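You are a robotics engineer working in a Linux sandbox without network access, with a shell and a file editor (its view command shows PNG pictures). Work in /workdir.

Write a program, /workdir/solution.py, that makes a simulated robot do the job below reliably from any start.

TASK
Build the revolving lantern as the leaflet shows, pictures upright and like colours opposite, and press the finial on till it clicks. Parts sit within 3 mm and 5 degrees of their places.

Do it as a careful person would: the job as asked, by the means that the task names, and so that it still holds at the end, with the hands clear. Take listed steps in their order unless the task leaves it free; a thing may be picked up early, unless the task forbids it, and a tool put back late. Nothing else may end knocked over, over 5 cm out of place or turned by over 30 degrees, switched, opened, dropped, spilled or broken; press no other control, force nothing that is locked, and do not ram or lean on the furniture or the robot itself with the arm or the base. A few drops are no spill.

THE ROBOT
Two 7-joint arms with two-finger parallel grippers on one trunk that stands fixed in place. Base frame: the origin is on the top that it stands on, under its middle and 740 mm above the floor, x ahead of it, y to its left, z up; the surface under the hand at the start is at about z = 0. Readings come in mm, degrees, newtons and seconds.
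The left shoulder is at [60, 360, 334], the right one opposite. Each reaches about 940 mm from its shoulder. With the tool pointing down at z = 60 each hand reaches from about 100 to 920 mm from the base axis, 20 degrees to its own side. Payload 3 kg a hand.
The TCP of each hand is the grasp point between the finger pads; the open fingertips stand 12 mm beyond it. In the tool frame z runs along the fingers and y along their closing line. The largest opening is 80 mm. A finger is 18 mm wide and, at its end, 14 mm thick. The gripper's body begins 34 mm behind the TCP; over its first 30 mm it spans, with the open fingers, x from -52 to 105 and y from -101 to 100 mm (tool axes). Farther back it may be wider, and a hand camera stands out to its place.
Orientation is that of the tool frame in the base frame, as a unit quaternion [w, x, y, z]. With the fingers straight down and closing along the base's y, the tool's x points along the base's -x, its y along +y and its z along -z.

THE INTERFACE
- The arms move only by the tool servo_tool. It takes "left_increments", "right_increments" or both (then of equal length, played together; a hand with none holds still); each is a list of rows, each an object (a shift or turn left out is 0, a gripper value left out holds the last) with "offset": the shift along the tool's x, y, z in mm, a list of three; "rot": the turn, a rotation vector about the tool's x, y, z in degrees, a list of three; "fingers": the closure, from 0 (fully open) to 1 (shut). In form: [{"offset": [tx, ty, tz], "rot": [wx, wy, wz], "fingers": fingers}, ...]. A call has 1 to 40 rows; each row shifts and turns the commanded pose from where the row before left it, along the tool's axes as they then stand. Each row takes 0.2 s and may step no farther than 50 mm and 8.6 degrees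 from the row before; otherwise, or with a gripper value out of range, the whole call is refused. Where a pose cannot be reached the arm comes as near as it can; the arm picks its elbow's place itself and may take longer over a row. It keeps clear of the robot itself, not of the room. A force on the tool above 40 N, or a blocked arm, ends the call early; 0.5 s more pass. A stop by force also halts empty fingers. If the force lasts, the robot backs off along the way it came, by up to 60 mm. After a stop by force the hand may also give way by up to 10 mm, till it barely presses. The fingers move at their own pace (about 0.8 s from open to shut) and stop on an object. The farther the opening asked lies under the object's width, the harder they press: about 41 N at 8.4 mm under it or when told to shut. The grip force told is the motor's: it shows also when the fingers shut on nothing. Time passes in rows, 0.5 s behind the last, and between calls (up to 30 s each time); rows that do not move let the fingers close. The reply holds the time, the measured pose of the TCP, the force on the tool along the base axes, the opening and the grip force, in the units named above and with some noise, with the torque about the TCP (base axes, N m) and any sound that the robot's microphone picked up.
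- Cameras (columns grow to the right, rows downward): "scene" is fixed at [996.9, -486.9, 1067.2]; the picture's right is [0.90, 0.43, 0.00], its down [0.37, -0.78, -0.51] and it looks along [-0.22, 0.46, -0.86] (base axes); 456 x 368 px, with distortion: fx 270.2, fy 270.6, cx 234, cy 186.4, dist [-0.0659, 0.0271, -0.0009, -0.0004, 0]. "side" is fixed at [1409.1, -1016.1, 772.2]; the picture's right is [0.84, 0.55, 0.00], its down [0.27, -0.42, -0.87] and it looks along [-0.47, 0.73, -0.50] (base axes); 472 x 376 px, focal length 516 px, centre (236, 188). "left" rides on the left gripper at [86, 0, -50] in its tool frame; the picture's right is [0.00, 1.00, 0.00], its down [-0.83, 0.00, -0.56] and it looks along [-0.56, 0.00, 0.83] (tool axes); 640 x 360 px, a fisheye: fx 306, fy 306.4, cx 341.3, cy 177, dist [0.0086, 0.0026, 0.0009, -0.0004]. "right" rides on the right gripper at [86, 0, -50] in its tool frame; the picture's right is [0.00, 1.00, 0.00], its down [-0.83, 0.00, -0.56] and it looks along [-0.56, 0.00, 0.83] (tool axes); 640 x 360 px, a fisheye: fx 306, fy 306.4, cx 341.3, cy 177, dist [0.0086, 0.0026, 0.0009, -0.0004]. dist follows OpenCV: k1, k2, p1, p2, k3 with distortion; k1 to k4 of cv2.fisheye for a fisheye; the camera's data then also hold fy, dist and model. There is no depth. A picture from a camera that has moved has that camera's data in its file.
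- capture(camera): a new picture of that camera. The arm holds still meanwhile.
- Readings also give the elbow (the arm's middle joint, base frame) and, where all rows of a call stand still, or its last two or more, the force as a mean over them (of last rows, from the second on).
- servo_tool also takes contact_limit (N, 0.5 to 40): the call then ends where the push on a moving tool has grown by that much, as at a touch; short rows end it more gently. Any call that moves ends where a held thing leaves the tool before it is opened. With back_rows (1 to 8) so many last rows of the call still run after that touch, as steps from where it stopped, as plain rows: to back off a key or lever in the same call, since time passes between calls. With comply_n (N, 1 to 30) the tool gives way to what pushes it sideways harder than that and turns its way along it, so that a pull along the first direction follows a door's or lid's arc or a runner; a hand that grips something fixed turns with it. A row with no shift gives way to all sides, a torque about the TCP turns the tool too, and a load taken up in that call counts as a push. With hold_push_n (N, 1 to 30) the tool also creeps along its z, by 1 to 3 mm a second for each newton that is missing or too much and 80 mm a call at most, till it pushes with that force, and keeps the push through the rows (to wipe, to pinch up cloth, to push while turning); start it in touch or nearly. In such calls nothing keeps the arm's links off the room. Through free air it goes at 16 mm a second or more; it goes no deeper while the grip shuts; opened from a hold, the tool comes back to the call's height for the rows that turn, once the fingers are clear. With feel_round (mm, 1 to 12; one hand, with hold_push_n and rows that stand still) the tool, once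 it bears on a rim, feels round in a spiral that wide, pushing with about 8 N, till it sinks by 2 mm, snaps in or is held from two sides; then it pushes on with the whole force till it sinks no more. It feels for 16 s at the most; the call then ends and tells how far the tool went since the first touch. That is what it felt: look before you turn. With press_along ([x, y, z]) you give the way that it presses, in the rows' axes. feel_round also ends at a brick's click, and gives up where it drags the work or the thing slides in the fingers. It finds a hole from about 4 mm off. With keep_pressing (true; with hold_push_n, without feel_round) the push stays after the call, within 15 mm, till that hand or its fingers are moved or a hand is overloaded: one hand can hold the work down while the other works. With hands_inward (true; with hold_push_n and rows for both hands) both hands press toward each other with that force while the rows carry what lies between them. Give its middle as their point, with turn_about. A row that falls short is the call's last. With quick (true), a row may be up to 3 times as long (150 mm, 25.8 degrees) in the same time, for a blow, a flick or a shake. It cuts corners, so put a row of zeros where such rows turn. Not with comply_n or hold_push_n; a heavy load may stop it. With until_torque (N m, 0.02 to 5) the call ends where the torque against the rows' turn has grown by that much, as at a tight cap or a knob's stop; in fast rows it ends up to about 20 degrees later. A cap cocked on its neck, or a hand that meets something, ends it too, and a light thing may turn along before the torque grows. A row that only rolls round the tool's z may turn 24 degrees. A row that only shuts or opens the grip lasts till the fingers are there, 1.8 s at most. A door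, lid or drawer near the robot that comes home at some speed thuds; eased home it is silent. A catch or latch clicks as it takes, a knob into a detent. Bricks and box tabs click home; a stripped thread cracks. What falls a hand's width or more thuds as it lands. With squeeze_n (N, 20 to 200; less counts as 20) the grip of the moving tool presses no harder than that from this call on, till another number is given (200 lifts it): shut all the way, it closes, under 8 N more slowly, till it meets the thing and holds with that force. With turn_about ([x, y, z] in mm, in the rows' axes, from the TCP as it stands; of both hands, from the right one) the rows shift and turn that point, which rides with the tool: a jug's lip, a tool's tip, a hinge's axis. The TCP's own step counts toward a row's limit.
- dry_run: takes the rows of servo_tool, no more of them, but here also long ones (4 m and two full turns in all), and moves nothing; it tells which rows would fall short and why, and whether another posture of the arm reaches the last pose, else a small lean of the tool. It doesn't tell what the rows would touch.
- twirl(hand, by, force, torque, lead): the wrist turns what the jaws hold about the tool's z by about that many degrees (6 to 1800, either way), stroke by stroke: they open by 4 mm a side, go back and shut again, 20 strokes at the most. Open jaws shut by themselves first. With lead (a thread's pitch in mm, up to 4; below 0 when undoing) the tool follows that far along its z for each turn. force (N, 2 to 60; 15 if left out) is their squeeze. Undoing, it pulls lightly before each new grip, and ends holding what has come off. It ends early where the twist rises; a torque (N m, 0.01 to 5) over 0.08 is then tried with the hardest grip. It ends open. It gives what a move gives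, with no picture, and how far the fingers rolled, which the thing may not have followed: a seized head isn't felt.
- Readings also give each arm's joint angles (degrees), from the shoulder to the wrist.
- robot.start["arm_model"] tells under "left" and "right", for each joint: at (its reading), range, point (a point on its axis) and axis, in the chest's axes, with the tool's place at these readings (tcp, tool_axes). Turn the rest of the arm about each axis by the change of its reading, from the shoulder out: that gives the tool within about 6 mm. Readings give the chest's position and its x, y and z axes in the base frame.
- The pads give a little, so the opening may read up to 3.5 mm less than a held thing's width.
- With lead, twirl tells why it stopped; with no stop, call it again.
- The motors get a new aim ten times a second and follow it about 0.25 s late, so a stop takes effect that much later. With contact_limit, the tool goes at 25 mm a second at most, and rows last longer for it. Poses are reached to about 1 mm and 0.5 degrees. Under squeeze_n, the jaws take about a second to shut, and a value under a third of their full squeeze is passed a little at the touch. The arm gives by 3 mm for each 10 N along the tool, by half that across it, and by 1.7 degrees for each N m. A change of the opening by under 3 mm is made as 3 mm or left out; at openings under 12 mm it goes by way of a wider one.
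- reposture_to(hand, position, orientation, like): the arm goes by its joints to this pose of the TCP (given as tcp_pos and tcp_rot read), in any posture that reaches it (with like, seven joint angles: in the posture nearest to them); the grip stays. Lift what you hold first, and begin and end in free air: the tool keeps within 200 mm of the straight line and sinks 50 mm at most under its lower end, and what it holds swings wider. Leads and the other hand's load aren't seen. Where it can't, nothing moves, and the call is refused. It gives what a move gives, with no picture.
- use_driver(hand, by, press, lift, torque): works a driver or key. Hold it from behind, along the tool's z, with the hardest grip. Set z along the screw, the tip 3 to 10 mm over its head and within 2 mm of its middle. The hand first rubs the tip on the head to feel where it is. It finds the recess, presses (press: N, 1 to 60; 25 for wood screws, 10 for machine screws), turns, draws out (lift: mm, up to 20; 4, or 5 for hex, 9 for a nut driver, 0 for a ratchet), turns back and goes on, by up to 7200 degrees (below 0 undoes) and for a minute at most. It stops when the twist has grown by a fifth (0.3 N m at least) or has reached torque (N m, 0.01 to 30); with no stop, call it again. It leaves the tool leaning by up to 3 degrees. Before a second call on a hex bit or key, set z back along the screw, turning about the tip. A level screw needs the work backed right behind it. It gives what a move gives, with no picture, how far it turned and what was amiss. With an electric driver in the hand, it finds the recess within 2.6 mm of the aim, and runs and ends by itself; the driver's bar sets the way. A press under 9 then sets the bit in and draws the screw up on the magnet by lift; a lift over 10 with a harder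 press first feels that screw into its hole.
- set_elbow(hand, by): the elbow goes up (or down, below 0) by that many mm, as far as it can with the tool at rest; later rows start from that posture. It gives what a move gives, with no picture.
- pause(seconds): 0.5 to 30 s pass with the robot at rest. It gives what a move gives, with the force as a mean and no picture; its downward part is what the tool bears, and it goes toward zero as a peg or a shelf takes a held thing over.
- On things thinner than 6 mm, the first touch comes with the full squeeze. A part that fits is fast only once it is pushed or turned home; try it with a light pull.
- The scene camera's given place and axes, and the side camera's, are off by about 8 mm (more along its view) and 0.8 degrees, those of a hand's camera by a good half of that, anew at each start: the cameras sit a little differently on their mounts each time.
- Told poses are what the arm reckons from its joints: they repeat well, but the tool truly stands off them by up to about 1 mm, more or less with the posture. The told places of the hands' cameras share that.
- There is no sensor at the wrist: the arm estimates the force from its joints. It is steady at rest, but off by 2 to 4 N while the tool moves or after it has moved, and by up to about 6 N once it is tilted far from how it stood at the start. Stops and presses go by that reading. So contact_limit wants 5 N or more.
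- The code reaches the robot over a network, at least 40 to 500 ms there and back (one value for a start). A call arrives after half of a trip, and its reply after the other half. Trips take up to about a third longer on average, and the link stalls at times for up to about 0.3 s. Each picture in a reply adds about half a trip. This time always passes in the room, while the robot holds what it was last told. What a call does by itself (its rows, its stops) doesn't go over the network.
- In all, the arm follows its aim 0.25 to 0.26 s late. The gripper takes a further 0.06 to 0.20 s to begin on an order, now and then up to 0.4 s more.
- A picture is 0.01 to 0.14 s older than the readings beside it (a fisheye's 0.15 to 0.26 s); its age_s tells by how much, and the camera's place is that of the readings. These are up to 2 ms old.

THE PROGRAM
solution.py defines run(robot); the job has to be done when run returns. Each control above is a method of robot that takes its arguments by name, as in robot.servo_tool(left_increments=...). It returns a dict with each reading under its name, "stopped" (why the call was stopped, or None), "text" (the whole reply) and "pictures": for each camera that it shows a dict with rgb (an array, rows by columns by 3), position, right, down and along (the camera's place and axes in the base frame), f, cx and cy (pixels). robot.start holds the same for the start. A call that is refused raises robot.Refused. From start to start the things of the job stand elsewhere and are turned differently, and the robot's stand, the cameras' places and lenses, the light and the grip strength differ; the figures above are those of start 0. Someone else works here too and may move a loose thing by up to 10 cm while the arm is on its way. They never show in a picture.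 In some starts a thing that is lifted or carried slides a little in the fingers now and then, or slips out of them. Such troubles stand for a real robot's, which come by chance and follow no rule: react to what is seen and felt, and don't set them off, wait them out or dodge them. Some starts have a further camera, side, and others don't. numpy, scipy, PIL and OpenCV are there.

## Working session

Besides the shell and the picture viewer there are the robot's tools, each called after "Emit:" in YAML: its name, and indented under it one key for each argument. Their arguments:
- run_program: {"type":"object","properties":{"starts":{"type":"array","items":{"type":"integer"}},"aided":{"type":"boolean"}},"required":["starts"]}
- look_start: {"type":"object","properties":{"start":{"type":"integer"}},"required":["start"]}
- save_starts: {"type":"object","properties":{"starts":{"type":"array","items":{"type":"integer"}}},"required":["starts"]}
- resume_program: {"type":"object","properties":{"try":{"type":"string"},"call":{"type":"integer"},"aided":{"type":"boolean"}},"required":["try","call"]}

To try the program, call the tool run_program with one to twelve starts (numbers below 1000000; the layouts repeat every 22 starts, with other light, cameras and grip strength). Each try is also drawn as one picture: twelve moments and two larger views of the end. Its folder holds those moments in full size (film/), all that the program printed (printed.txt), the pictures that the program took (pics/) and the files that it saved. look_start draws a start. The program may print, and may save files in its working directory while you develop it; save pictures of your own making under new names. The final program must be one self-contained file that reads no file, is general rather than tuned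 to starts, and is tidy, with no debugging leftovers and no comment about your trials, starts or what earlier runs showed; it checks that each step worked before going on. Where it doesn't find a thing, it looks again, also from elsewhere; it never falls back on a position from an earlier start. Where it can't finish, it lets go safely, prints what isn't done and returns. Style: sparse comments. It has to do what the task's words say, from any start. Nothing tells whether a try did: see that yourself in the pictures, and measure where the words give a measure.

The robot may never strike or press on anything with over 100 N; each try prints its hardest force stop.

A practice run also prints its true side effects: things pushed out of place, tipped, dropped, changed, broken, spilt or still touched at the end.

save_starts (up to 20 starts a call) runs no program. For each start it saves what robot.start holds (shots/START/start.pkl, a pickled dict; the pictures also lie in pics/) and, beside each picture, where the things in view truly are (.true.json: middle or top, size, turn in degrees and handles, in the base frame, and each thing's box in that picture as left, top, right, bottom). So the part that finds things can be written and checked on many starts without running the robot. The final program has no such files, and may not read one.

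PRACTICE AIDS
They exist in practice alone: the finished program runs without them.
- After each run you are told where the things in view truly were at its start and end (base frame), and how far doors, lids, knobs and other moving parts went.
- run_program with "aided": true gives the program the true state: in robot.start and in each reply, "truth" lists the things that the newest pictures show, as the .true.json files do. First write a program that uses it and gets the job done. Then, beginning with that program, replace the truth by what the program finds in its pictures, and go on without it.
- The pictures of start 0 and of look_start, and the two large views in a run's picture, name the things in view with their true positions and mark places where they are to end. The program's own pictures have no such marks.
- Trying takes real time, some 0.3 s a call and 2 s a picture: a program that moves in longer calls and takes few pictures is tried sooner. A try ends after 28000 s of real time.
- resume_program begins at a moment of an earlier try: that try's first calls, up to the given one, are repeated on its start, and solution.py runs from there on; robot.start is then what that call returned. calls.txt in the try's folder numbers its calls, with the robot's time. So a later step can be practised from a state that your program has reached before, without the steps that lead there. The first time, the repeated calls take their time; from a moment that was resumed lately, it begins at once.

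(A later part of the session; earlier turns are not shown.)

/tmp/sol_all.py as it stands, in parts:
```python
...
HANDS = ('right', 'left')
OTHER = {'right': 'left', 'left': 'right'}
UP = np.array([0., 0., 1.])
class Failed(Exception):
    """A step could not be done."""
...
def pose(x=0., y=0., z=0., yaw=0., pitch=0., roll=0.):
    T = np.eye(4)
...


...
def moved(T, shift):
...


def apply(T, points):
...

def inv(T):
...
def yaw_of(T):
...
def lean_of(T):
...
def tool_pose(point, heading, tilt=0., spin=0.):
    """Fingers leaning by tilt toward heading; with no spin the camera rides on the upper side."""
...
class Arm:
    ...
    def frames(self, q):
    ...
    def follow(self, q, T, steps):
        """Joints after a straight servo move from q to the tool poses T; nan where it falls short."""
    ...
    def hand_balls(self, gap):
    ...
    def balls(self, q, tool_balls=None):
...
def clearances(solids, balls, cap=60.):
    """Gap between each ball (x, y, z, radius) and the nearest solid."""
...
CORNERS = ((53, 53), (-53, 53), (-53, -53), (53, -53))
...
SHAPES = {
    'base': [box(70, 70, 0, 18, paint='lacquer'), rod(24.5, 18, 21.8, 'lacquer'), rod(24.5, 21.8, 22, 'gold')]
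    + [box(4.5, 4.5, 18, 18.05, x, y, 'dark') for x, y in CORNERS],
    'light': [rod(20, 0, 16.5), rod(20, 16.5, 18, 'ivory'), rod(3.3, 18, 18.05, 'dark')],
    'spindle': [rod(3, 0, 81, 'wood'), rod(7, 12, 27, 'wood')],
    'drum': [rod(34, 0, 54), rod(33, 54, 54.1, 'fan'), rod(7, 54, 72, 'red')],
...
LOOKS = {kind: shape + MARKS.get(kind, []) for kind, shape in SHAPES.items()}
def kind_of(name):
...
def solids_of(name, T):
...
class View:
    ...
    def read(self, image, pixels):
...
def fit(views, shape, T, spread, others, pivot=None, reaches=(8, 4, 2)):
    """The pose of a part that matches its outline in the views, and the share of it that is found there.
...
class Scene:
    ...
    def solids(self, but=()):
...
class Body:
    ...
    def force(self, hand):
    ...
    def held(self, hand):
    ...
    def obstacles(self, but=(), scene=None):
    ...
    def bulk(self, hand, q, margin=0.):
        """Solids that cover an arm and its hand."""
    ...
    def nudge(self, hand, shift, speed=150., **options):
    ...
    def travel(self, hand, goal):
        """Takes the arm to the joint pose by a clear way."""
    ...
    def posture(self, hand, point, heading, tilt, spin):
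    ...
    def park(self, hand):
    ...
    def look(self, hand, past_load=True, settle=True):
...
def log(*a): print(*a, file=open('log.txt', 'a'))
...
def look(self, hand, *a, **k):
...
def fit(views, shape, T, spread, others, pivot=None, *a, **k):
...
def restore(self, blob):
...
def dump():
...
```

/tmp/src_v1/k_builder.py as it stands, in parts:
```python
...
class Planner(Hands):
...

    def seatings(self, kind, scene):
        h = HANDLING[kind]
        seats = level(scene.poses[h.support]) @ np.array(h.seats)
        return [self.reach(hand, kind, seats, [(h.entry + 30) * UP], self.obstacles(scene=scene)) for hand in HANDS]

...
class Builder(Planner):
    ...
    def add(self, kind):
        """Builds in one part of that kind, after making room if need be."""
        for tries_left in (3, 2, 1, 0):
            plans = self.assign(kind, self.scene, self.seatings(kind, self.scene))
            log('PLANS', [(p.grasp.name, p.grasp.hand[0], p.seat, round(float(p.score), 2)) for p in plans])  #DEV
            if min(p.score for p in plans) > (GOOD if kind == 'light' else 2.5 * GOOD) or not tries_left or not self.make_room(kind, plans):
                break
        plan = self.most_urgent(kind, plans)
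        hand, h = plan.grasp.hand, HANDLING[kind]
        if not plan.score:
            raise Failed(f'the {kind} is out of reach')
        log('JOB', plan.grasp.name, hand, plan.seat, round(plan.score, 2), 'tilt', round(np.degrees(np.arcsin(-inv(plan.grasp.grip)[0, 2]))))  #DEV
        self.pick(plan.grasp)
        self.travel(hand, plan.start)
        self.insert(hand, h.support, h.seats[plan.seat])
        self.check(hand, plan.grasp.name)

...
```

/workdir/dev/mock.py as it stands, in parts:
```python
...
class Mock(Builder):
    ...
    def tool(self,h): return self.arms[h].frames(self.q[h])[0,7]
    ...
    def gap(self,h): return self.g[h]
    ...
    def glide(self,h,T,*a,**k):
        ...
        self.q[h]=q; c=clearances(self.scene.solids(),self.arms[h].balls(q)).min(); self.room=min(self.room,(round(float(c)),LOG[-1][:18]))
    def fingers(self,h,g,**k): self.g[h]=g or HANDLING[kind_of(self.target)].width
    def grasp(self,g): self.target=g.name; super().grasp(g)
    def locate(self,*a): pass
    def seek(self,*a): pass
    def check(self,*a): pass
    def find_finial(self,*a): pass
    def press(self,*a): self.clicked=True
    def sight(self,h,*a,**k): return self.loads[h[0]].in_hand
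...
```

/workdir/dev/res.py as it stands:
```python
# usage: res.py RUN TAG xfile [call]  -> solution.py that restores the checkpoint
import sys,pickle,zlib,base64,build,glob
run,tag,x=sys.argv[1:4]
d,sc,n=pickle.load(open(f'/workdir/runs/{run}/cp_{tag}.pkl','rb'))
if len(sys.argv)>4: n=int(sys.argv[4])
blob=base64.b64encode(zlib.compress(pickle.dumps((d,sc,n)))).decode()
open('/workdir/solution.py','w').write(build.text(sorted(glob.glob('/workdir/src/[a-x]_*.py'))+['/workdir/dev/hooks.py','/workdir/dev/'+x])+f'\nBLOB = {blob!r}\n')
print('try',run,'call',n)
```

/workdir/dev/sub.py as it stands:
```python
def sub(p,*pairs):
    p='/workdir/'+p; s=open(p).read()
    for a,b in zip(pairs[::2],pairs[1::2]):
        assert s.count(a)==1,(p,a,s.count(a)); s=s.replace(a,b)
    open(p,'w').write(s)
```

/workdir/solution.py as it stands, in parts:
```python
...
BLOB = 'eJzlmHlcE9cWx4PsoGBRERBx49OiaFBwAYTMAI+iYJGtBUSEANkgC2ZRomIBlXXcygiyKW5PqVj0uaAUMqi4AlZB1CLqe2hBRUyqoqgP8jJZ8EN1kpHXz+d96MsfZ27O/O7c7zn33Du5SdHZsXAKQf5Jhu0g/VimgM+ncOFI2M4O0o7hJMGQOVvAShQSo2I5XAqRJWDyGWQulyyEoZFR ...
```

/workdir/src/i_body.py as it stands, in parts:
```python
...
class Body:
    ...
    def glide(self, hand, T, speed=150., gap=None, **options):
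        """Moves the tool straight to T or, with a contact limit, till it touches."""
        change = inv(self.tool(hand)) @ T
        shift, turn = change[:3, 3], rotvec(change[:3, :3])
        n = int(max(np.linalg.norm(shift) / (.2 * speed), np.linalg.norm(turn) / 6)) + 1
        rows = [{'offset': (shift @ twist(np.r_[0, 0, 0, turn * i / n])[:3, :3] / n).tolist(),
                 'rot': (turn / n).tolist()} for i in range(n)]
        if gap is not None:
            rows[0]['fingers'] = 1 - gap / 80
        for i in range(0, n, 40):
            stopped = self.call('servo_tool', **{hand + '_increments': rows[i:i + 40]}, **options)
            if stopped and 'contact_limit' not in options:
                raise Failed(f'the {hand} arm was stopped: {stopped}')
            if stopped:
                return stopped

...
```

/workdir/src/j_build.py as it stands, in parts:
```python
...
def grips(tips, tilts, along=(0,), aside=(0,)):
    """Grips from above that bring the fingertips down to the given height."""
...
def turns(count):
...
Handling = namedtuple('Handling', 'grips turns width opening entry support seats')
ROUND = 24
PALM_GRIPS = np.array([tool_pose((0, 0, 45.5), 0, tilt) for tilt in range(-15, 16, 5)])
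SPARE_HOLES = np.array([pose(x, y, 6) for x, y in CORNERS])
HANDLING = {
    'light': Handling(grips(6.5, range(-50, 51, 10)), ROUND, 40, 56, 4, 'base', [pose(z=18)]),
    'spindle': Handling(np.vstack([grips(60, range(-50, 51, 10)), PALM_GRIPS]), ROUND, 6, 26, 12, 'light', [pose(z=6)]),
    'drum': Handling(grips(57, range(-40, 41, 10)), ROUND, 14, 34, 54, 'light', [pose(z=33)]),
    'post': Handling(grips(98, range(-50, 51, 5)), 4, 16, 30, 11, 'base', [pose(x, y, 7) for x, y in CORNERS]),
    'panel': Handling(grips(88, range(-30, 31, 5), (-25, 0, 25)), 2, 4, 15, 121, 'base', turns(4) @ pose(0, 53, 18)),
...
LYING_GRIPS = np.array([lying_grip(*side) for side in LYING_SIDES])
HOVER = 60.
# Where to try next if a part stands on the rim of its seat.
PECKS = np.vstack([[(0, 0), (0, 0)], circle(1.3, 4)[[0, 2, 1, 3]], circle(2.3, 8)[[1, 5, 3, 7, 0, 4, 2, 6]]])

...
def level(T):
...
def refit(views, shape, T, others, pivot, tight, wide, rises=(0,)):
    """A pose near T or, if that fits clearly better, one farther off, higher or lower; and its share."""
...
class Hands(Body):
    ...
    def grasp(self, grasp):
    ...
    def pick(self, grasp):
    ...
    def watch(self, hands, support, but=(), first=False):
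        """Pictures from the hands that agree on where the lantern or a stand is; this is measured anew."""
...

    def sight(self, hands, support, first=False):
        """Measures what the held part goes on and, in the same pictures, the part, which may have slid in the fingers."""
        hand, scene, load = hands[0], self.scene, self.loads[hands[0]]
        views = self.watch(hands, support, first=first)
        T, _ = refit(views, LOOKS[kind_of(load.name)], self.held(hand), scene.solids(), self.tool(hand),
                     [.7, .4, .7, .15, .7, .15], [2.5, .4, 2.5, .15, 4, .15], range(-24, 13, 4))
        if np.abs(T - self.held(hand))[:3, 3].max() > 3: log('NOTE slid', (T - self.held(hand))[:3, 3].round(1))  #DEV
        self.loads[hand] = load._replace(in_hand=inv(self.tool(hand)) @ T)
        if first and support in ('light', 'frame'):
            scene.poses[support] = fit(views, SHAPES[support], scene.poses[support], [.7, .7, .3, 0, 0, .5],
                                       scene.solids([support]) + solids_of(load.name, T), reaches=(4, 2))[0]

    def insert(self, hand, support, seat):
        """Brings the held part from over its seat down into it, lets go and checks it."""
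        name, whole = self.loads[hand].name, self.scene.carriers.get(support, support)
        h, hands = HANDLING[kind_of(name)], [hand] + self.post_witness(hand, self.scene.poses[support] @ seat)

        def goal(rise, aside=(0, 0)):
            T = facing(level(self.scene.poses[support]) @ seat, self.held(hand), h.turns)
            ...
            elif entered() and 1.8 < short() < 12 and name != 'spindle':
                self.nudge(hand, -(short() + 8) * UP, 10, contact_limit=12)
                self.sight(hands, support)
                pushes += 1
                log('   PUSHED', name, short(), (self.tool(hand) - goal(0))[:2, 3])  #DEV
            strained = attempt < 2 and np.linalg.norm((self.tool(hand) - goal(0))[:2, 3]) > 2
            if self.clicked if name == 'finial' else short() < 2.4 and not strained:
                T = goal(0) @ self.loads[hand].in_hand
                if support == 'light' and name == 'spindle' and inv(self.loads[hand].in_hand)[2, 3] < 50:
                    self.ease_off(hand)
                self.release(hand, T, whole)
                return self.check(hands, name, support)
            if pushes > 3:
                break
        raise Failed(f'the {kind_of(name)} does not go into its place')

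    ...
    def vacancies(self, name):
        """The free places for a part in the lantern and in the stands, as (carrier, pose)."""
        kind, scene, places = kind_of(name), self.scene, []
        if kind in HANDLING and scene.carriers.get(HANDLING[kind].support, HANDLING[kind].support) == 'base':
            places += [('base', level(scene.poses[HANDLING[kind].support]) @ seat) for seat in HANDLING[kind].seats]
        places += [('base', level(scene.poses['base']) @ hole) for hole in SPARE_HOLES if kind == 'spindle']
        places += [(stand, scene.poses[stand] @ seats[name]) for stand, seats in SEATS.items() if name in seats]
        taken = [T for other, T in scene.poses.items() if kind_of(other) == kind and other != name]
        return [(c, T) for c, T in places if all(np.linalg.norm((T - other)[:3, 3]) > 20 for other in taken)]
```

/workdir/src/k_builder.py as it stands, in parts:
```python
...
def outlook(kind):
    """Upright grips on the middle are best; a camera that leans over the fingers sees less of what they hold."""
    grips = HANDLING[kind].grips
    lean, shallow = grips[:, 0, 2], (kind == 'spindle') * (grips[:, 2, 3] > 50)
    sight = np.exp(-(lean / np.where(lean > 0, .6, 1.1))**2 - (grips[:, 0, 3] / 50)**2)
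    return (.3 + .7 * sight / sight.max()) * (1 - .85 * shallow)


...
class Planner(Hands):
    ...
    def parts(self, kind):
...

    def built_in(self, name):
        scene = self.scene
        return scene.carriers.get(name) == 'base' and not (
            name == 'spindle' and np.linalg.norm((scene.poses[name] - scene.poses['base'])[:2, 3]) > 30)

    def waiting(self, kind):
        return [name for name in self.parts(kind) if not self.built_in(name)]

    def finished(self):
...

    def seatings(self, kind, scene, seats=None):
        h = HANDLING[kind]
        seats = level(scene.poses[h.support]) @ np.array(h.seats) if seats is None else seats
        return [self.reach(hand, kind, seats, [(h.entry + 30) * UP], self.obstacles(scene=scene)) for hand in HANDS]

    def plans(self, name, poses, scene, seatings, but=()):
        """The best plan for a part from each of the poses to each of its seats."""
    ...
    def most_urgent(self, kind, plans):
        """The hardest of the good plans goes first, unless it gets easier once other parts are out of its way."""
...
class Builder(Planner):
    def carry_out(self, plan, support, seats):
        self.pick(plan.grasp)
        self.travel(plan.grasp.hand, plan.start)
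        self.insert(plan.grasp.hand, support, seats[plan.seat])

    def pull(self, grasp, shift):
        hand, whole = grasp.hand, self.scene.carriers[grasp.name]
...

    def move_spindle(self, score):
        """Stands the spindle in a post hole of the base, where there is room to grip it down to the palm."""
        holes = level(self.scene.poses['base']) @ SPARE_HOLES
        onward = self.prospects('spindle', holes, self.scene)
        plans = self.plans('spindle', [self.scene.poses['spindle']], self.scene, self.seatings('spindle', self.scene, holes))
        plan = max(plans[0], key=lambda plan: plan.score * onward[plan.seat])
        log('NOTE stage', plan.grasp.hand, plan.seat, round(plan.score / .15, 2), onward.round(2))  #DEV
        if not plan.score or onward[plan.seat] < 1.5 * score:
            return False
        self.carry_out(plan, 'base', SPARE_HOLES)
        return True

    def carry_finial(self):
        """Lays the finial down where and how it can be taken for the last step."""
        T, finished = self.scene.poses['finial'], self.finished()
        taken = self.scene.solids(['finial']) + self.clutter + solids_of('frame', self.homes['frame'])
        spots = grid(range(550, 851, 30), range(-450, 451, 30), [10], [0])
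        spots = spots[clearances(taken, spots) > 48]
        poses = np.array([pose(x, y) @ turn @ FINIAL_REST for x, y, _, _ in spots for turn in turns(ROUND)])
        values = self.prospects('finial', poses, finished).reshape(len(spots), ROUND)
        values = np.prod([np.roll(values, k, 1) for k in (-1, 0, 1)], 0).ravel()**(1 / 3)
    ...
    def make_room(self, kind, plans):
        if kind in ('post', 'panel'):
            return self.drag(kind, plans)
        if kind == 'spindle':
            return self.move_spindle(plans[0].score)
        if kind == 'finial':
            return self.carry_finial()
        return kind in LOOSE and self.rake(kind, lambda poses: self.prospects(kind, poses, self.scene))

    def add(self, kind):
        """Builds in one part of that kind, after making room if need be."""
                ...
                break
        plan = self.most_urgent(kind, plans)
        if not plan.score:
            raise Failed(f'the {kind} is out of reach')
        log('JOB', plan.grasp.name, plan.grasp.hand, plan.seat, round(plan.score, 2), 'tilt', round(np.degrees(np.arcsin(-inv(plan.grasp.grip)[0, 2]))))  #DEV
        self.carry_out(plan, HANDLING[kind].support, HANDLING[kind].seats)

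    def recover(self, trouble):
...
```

```bash
cd /workdir/dev && python - <<'E'
from sub import sub
s=open('/workdir/src/k_builder.py').read()
a=s.index("    def move_spindle("); b=s.index("    def carry_finial(")
s=s[:a]+'''    def regrip(self, hand):
        """Takes the spindle deeper, down to the palm, while the other hand holds it by its collar."""
        other, load, arm = OTHER[hand], self.loads[hand], self.arms[hand]
        tilt = np.degrees(np.arcsin(load.in_hand[0, 2]))
        self.fingers(other, 36)
        self.travel(hand, self.posture(hand, MEETING, -90, tilt, 0))
        self.travel(other, self.posture(other, MEETING - 140 * UP, 90, 95, 180))
        self.measure_load(hand, [self.look(hand, past_load=False)])
        T = self.held(hand) @ pose(yaw=-yaw_of(self.held(hand)) - 90 * arm.side)
        self.glide(other, T @ tool_pose((0, 0, 17), 0, 95, 180), 25, contact_limit=8)
        self.fingers(other, 0)
        log('NOTE helper', self.gap(other), self.force(other), self.force(hand))  #DEV
        if 11 < self.gap(other) < 17:
            self.fingers(hand, 20)
            self.glide(hand, T @ tool_pose((0, 0, 56), 0), 25, contact_limit=8)
            self.nudge(hand, -18 * T[:3, 2], 5, contact_limit=5)
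            self.fingers(hand, 0)
            log('NOTE deep', (inv(T) @ self.tool(hand))[:3, 3], self.force(other), self.force(hand))  #DEV
            self.loads[hand] = load._replace(in_hand=inv(self.tool(hand)) @ T)
        self.fingers(other, 36)
        self.nudge(other, -80 * UP, 60)
        self.park(other)
        seat, grip = level(self.scene.poses['light']) @ HANDLING['spindle'].seats[0], inv(self.loads[hand].in_hand)
        reach = self.reach(hand, 'spindle', [seat], [42 * UP], self.obstacles(), turns(ROUND) @ grip)
        log('NOTE onward', reach.scores.max().round(2))  #DEV
        if not reach.scores.any():
            raise Failed('the light is out of reach')
        return reach.starts[0, reach.scores.argmax()]

'''+s[b:]
open('/workdir/src/k_builder.py','w').write(s)
sub('src/j_build.py',
"'spindle': Handling(np.vstack([grips(60, range(-50, 51, 10)), PALM_GRIPS]),","'spindle': Handling(grips(58, range(-30, 31, 5)),",
"PALM_GRIPS = np.array([tool_pose((0, 0, 45.5), 0, tilt) for tilt in range(-15, 16, 5)])\nSPARE_HOLES = np.array([pose(x, y, 6) for x, y in CORNERS])\n","",
"HOVER = 60.\n","HOVER = 60.\nMEETING = np.array([500., 0., 480.])\n",
"""        places += [('base', level(scene.poses['base']) @ hole) for hole in SPARE_HOLES if kind == 'spindle']
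""","",
'''    def sight(self, hands, support, first=False):
        """Measures what the held part goes on and, in the same pictures, the part, which may have slid in the fingers."""
        hand, scene, load = hands[0], self.scene, self.loads[hands[0]]
        views = self.watch(hands, support, first=first)
        T, _ = refit(views, LOOKS[kind_of(load.name)], self.held(hand), scene.solids(), self.tool(hand),
''','''    def measure_load(self, hand, views):
        """The held part may have slid in the fingers."""
        load = self.loads[hand]
        T, _ = refit(views, LOOKS[kind_of(load.name)], self.held(hand), self.scene.solids(), self.tool(hand),
''',
'''        self.loads[hand] = load._replace(in_hand=inv(self.tool(hand)) @ T)
        if first and support in ('light', 'frame'):
            scene.poses[support] = fit(views, SHAPES[support], scene.poses[support], [.7, .7, .3, 0, 0, .5],
                                       scene.solids([support]) + solids_of(load.name, T), reaches=(4, 2))[0]
''','''        self.loads[hand] = load._replace(in_hand=inv(self.tool(hand)) @ T)
        return solids_of(load.name, T)

    def sight(self, hands, support, first=False):
        """Measures what the held part goes on and, in the same pictures, the part itself."""
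        scene, views = self.scene, self.watch(hands, support, first=first)
        load = self.measure_load(hands[0], views)
        if first and support in ('light', 'frame'):
            scene.poses[support] = fit(views, SHAPES[support], scene.poses[support], [.7, .7, .3, 0, 0, .5],
                                       scene.solids([support]) + load, reaches=(4, 2))[0]
''',"inv(self.loads[hand].in_hand)[2, 3] < 50","inv(self.loads[hand].in_hand)[2, 3] < 51")
sub('src/k_builder.py',
'''    grips = HANDLING[kind].grips
    lean, shallow = grips[:, 0, 2], (kind == 'spindle') * (grips[:, 2, 3] > 50)
    sight = np.exp(-(lean / np.where(lean > 0, .6, 1.1))**2 - (grips[:, 0, 3] / 50)**2)
    return (.3 + .7 * sight / sight.max()) * (1 - .85 * shallow)
''','''    lean, aside = HANDLING[kind].grips[:, 0, 2:].T
    sight = np.exp(-(lean / np.where(lean > 0, .6, 1.1))**2 - (aside / 50)**2)
    return .3 + .7 * sight / sight.max()
''',
"""    def seatings(self, kind, scene, seats=None):
        h = HANDLING[kind]
        seats = level(scene.poses[h.support]) @ np.array(h.seats) if seats is None else seats
""","""    def seatings(self, kind, scene):
        h = HANDLING[kind]
        seats = level(scene.poses[h.support]) @ np.array(h.seats)
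""",
"""    def built_in(self, name):
        scene = self.scene
        return scene.carriers.get(name) == 'base' and not (
            name == 'spindle' and np.linalg.norm((scene.poses[name] - scene.poses['base'])[:2, 3]) > 30)

    def waiting(self, kind):
        return [name for name in self.parts(kind) if not self.built_in(name)]
""","""    def waiting(self, kind):
        return [name for name in self.parts(kind) if self.scene.carriers.get(name) != 'base']
""",
"""        if kind == 'spindle':
            return self.move_spindle(plans[0].score)
""","",
"""    def carry_out(self, plan, support, seats):
        self.pick(plan.grasp)
        self.travel(plan.grasp.hand, plan.start)
        self.insert(plan.grasp.hand, support, seats[plan.seat])

""","",
"""        self.carry_out(plan, HANDLING[kind].support, HANDLING[kind].seats)
""","""        self.pick(plan.grasp)
        self.travel(hand, self.regrip(hand) if kind == 'spindle' else plan.start)
        self.insert(hand, h.support, h.seats[plan.seat])
""",
"""        plan = self.most_urgent(kind, plans)
""","""        plan = self.most_urgent(kind, plans)
        hand, h = plan.grasp.hand, HANDLING[kind]
""","log('JOB', plan.grasp.name, plan.grasp.hand,","log('JOB', plan.grasp.name, hand,")
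E
cat > m7.py <<'E'
from mock import *
b=Mock(0)
for M in ([500,0,480.],[470,0,460.],[540,0,460.]):
  M=np.array(M); print(M)
  for hand in HANDS[:1]:
    o=OTHER[hand]; qb=b.posture(o,M-140*UP,90,95,180); print('helper',np.degrees(qb).round())
    for t in (-30,-15,0,15,30):
      for heading in (90,-90):
        q=b.posture(hand,M,heading,t,0); 
        if np.isnan(q[0]): print(t,heading,'nan'); continue
        A=b.arms[hand].frames(q)[0,7]; g=grips(58,(t,))[0]; T=A@inv(g)
        B=moved(b.arms[o].frames(qb)[0,7],(apply(T,(0,0,17))-b.arms[o].frames(qb)[0,7,:3,3])); q2=b.arms[o].follow(qb[None],B[None],4)[0]
        q3=b.arms[hand].follow(q[None],(T@tool_pose((0,0,47),0))[None],4)[0]
        def room(qa,qb,ga,gb):
            x=b.arms[hand].balls(qa,b.arms[hand].hand_balls(ga))[0]; y=b.arms[o].balls(qb,b.arms[o].hand_balls(gb))[0]
            return (np.linalg.norm(x[:,None,:3]-y[None,:,:3],axis=2)-x[:,None,3]-y[None,:,3]).min().round()
        print(t,heading,np.degrees(q).round(),'lean',round(lean_of(T)),'cam y',A[1,0].round(1),'room',room(q,q2,6,36),room(q3,q2,20,14),'start',clearances(b.bulk(hand,q),b.arms[o].balls(qb,b.arms[o].hand_balls(36))).min().round(), 'inhand',np.degrees(np.arcsin(inv(g)[0,2])).round())
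E
python m7.py
```

```text
[500.   0. 480.]
helper [ -21.    5.    0. -136. -110.   99.  144.]
-30 90 nan
-30 -90 [  32.   -9.    0. -113.   29.  118.  -68.] lean 0 cam y -0.9 room 33.0 8.0 start 60.0 inhand -30.0
-15 90 nan
-15 -90 [  36.   -5.    0. -105.   13.  109.  -58.] lean 0 cam y -1.0 room 33.0 8.0 start 60.0 inhand -15.0
0 90 nan
0 -90 [ 39.   1.  -0. -95.   0.  96. -51.] lean 0 cam y -1.0 room 34.0 8.0 start 60.0 inhand 0.0
15 90 nan
15 -90 [ 43.   9.   0. -84. -11.  83. -47.] lean 0 cam y -1.0 room 30.0 8.0 start 60.0 inhand 15.0
30 90 nan
30 -90 [ 48.  17.   0. -74. -21.  69. -46.] lean 0 cam y -0.9 room 16.0 8.0 start 60.0 inhand 30.0
[470.   0. 460.]
helper [ -22.    4.   -0. -141. -111.   98.  148.]
-30 90 nan
-30 -90 [  35.  -13.    0. -121.   29.  122.  -68.] lean 0 cam y -0.9 room 33.0 8.0 start 60.0 inhand -30.0
-15 90 nan
-15 -90 [  38.   -9.   -0. -113.   13.  113.  -56.] lean 0 cam y -1.0 room 33.0 8.0 start 60.0 inhand -15.0
0 90 nan
0 -90 [  41.   -3.   -0. -103.    0.  100.  -49.] lean 0 cam y -1.0 room 34.0 8.0 start 60.0 inhand 0.0
15 90 nan
15 -90 [ 45.   4.   0. -93. -11.  87. -44.] lean 0 cam y -1.0 room 30.0 8.0 start 60.0 inhand 15.0
30 90 nan
30 -90 [ 49.  12.  -0. -83. -20.  73. -43.] lean 0 cam y -0.9 room 16.0 8.0 start 60.0 inhand 30.0
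[540.   0. 460.]
helper [ -19.   13.   -0. -129. -108.   98.  144.]
-30 90 nan
-30 -90 [  30.   -3.    0. -109.   30.  119.  -71.] lean 0 cam y -0.9 room 33.0 8.0 start 60.0 inhand -30.0
-15 90 nan
-15 -90 [  33.    1.    0. -101.   13.  110.  -60.] lean 0 cam y -1.0 room 33.0 8.0 start 60.0 inhand -15.0
0 90 nan
0 -90 [ 37.   7.   0. -91.   0.  98. -53.] lean 0 cam y -1.0 room 34.0 8.0 start 60.0 inhand 0.0
15 90 nan
15 -90 [ 41.  14.   0. -80. -11.  84. -49.] lean 0 cam y -1.0 room 30.0 8.0 start 60.0 inhand 15.0
30 90 [  30.   -3.    0. -109.   30.  119.  109.] lean 0 cam y 0.9 room 33.0 nan start 60.0 inhand 30.0
30 -90 [ 45.  23.  -0. -68. -22.  70. -49.] lean 0 cam y -0.9 room 16.0 8.0 start 60.0 inhand 30.0
```

```bash
cd /workdir/dev && python - <<'E'
from sub import sub
sub('dev/mock.py',"    def locate(self,*a): pass\n","    def locate(self,*a): pass\n    def look(self,*a,**k): pass\n    def measure_load(self,*a): pass\n    def force(self,h): return 0\n",
"self.g[h]=g or HANDLING[kind_of(self.target)].width","self.g[h]=g or (14 if self.loads[OTHER[h]] else HANDLING[kind_of(self.target)].width)")
E
cat > x5.py <<'E'
def run(robot):
    b=Builder(robot); restore(b,BLOB)
    try: b.add('spindle'); b.add('drum')
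    finally: dump()
E
python res.py 026_start42 light0 x5.py
```

```text
try 026_start42 call 140
```

Emit:
resume_program:
  try: "026_start42"
  call: 140

```text
start 42: the program ran to its end; ended at 346 s after 98 calls; force stops 0; side effects: none; picture: runs/046_start42/film.png
truly, at the start (base frame, mm): lantern base middle [737.0, 15.0, 11.0], turned 89.0 degrees; lantern light middle [878.0, -51.0, 9.0], turned -69.0 degrees; spindle middle [708.0, 139.0, 47.0], turned 66.0 degrees; paper drum middle [887.0, 97.0, 36.0], turned 122.0 degrees; grooved post middle [725.0, 176.0, 73.0], turned 66.0 degrees; grooved post middle [741.0, 212.0, 73.0], turned 66.0 degrees; grooved post middle [757.0, 249.0, 73.0], turned 66.0 degrees; grooved post middle [773.0, 285.0, 73.0], turned 66.0 degrees; yellow lantern panel middle [817.0, 433.0, 63.0], turned 101.0 degrees; pink lantern panel middle [784.0, 427.0, 63.0], turned 101.0 degrees; yellow lantern panel middle [747.0, 420.0, 63.0], turned 101.0 degrees; pink lantern panel middle [709.0, 413.0, 63.0], turned 101.0 degrees; top frame middle [841.0, -395.0, 14.0], turned 1.0 degrees; lantern roof middle [753.0, -187.0, 31.0], turned -85.0 degrees; finial middle [888.0, 223.0, 9.0], turned -118.0 degrees; beater middle [405.0, -194.0, 63.0], turned -90.0 degrees
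truly, at the end (base frame, mm): lantern base middle [737.0, 15.0, 11.0], turned 89.0 degrees; lantern light middle [738.0, 15.0, 27.0], turned -128.0 degrees; paper drum middle [739.0, 15.0, 87.0], turned 32.0 degrees; grooved post middle [725.0, 176.0, 73.0], turned 66.0 degrees; grooved post middle [741.0, 212.0, 73.0], turned 66.0 degrees; grooved post middle [757.0, 249.0, 73.0], turned 66.0 degrees; grooved post middle [774.0, 285.0, 73.0], turned 66.0 degrees; yellow lantern panel middle [817.0, 433.0, 63.0], turned 101.0 degrees; pink lantern panel middle [784.0, 427.0, 63.0], turned 101.0 degrees; yellow lantern panel middle [747.0, 420.0, 63.0], turned 101.0 degrees; pink lantern panel middle [709.0, 413.0, 63.0], turned 101.0 degrees; top frame middle [841.0, -395.0, 14.0], turned 1.0 degrees; lantern roof middle [753.0, -187.0, 31.0], turned -85.0 degrees; finial middle [888.0, 223.0, 9.0], turned -118.0 degrees; post stand middle [741.0, 212.0, 9.0], turned 66.0 degrees; beater middle [405.0, -194.0, 63.0], turned -90.0 degrees
```

```bash
cd /workdir && awk '/JOB drum/{exit} {print}' runs/046_start42/log.txt | grep -v "  view\|repos\|pause" | awk '/ fit /{if($0~/share 0\.[6-9]/ && $3=="spindle" && n++%2==0) print; next} {print}' | sed -e "s/'contact_limit'/cl/" | cut -c1-150
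```

```text
PLANS [('spindle', 'r', 0, 0.81)]
JOB spindle right 0 0.81 tilt 25
ROUTE left 25 1
  [143 216.9] servo r  p[738.   13.8  83.3] F[-0.1 -0.4  0.2] M[-0.05  0.    0.06] g25.7  
ROUTE right 25 1
  [148 222.3] servo r  p[710.9 138.6 106.8] F[-1.3  1.   0.3] M[ 0.05 -0.18 -0.14] g25.7  
  [149 224.1] servo r {cl: 8} p[709.3 138.4  77.8] F[-0.5  0.2  1.1] M[ 0.06 -0.08 -0.04] g25.7  
  [150 225.3] servo r  p[709.3 138.3  77.8] F[-0.3  0.4  1.3] M[ 0.08  0.   -0.03] g5.5  
  [151 226.8] servo r  p[709.6 138.3 102.2] F[-1.   1.3 -0.9] M[ 0.09 -0.19 -0.13] g5.5  
  [152 228.0] servo r  p[709.6 138.  138.1] F[-0.7  0.8 -1. ] M[ 0.03 -0.13 -0.25] g5.5  
  [153 229.2] servo l  p[520.1 469.8 439.7] F[ 0.8 -0.6 -1. ] M[0.13 0.06 0.08] g36.3  
ROUTE right 25 2
ROUTE left 25 1
  fit 6 spindle v[1] share 0.66 d[-0.08 -1.07 -0.13  0.11 -0.01 -0.05] at [501.25   0.56 407.92] yaw 89.5 lean 0.3
  fit 13 spindle v[1] share 0.68 d[ 0.03 -1.08 -0.29  0.1  -0.06 -0.05] at [501.25   0.44 408.02] yaw 89.5 lean 0.3
  [160 242.7] servo l {cl: 8} p[501.3   0.2 425.6] F[ 2.5 -2.  -0.6] M[ 0.17 -0.48  0.19] g36.3  
  [161 244.0] servo l  p[501.    0.2 425.4] F[-2.4 -2.  -1.9] M[-0.04 -0.71  0.26] g12.5  
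NOTE helper 12.5 [-2.4 -2.  -1.9] [ 3.8  1.2 -0.5]
  [162 245.0] servo r  p[500.2   0.1 479.8] F[-0.5  0.9 -0.1] M[ 0.03  0.05 -0.32] g20.3  
  [163 246.6] servo r {cl: 8} p[501.2   0.6 463.9] F[ 0.9  1.1 -0.4] M[-0.32 -0.06 -0.16] g20.3  
  [164 250.2] servo r {cl: 5} p[501.5   0.7 454. ] F[0.  0.9 0.6] M[-0.14 -0.09 -0.09] g20.3 stopped in row 16 (right hand): the force on the tool cha
  [165 251.8] servo r  p[501.6   0.7 453.8] F[0.3 0.8 0. ] M[-0.16 -0.1  -0.1 ] g5.9  
NOTE deep [-0.16  0.14 45.88] [ 1.6 -2.4  0.8] [0.3 0.8 0. ]
  [166 253.2] servo l  p[501.8   0.6 423.8] F[ 1.8 -2.4  0.8] M[ 0.38 -0.46  0.27] g35.5  
  [167 255.1] servo l  p[501.7   0.2 344.2] F[ 2.2 -1.9  0.3] M[ 0.4  -0.3   0.43] g35.5  
ROUTE left 25 1
NOTE posture [-8. -0.  8.  0.  1.  1. -0.]
NOTE onward 0.96
ROUTE right 25 1
NOTE witness 0.43 [ 82.69 308.61 116.29]
ROUTE left 25 1
  fit 20 spindle v[2, 3] share 0.76 d[ 0.64 -0.76  0.04  0.06  0.33 -0.  ] at [740.79  14.66  65.28] yaw -45.5 lean 0.3
  fit 26 spindle v[2, 3] share 0.84 d[ 2.2  -0.76 -3.13  0.06 -1.72 -0.  ] at [740.64  14.8   64.47] yaw -45.5 lean 1.8
  fit 28 spindle v[2, 3] share 0.75 d[ 1.25 -0.76  3.47  0.06  0.2  -0.  ] at [741.13  14.32  65.85] yaw -45.5 lean 0.1
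  [176 269.6] servo r  p[738.3  14.   90.6] F[0.3 0.6 0.9] M[-0.03 -0.05 -0.08] g5.9  
  fit 41 spindle v[4, 5] share 0.81 d[ 2.5  -0.03 -3.66  0.   -3.01  0.  ] at [739.41  13.87  44.66] yaw -45.5 lean 2.8
  fit 43 spindle v[4, 5] share 0.69 d[ 0.72 -0.01  2.38 -0.    0.8   0.  ] at [740.41  12.85  46.61] yaw -45.5 lean 1.1
  [180 272.8] servo r  p[737.8  14.6  84.2] F[0.4 0.1 1.3] M[ 0.03 -0.07 -0.09] g5.9  
  [181 274.9] servo r {cl: 7} p[738.3  14.8  71.1] F[-0.2  1.1  1.9] M[-0.03 -0.05  0.05] g5.9 stopped in row 6 (right hand): the force on the tool ch
  [182 275.6] servo r  p[738.3  14.8  71. ] F[0.8 1.8 4.9] M[-0.02 -0.06  0.03] g5.9  
  fit 52 spindle v[6, 7] share 0.60 d[-0.06 -0.06  0.46 -0.   -0.09 -0.  ] at [739.6   14.64   9.04] yaw -45.5 lean 0.3
  fit 55 spindle v[6, 7] share 0.82 d[-0.15  0.02 -2.23 -0.01 -0.27  0.  ] at [739.37  14.72  23.72] yaw -45.5 lean 0.4
  fit 57 spindle v[6, 7] share 0.79 d[ 0.08  0.08  5.34 -0.02 -0.22  0.  ] at [739.54  14.53  24.15] yaw -45.5 lean 0.4
   SHORT spindle 1.0060786931096004 [ 0.3  -0.24]
  [186 279.0] servo r  p[739.   14.7  70.7] F[-1.   1.1  7.2] M[-0.06 -0.14 -0.03] g14.0  
  [188 284.7] servo r  p[738.1  13.8  73.8] F[ 0.5  1.6 -0.5] M[-0.07 -0.09 -0.16] g14.0  
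  [189 285.7] servo r  p[738.1  13.9  73.7] F[ 0.5  1.5 -0.5] M[-0.07 -0.06 -0.15] g26.1  
  [190 287.0] servo r  p[737.7  13.8 119. ] F[-0.1  0.1 -1. ] M[ 0.22 -0.02 -0.63] g26.1  
  fit 64 spindle v[8, 9] share 0.81 d[ 0.31  0.52 -0.39  0.05 -0.06  0.  ] at [740.01  14.19  24.15] yaw -45.5 lean 0.1
   CHECK 0.78 [0.11 0.5  0.22] 0.051665894693297215
PLANS [('drum', 'l', 0, 0.6)]
```

```bash
cd /workdir; ls; wc -l src/*.py; ls runs | tail -30
```

```text
dev
pics
runs
shots
solution.py
src
start0
view
   91 src/a_geom.py
  167 src/b_arm.py
   64 src/c_parts.py
  112 src/d_view.py
   96 src/e_find.py
  142 src/f_fit.py
   81 src/f_mounts.py
   88 src/g_scene.py
  104 src/h_plan.py
  166 src/i_body.py
  330 src/j_build.py
  406 src/k_builder.py
   13 src/l_run.py
 1860 total
024_start31
025_start29
026_start36
026_start38
026_start39
026_start40
026_start41
026_start42
026_start43
026_start44
027_start39
028_start39
029_start39
030_start39
031_start39
032_start39
033_start39
034_start39
035_start39
036_start42
037_start42
038_start42
039_start39
040_start39
041_start39
042_start42
043_start42
044_start42
045_start42
046_start42
```

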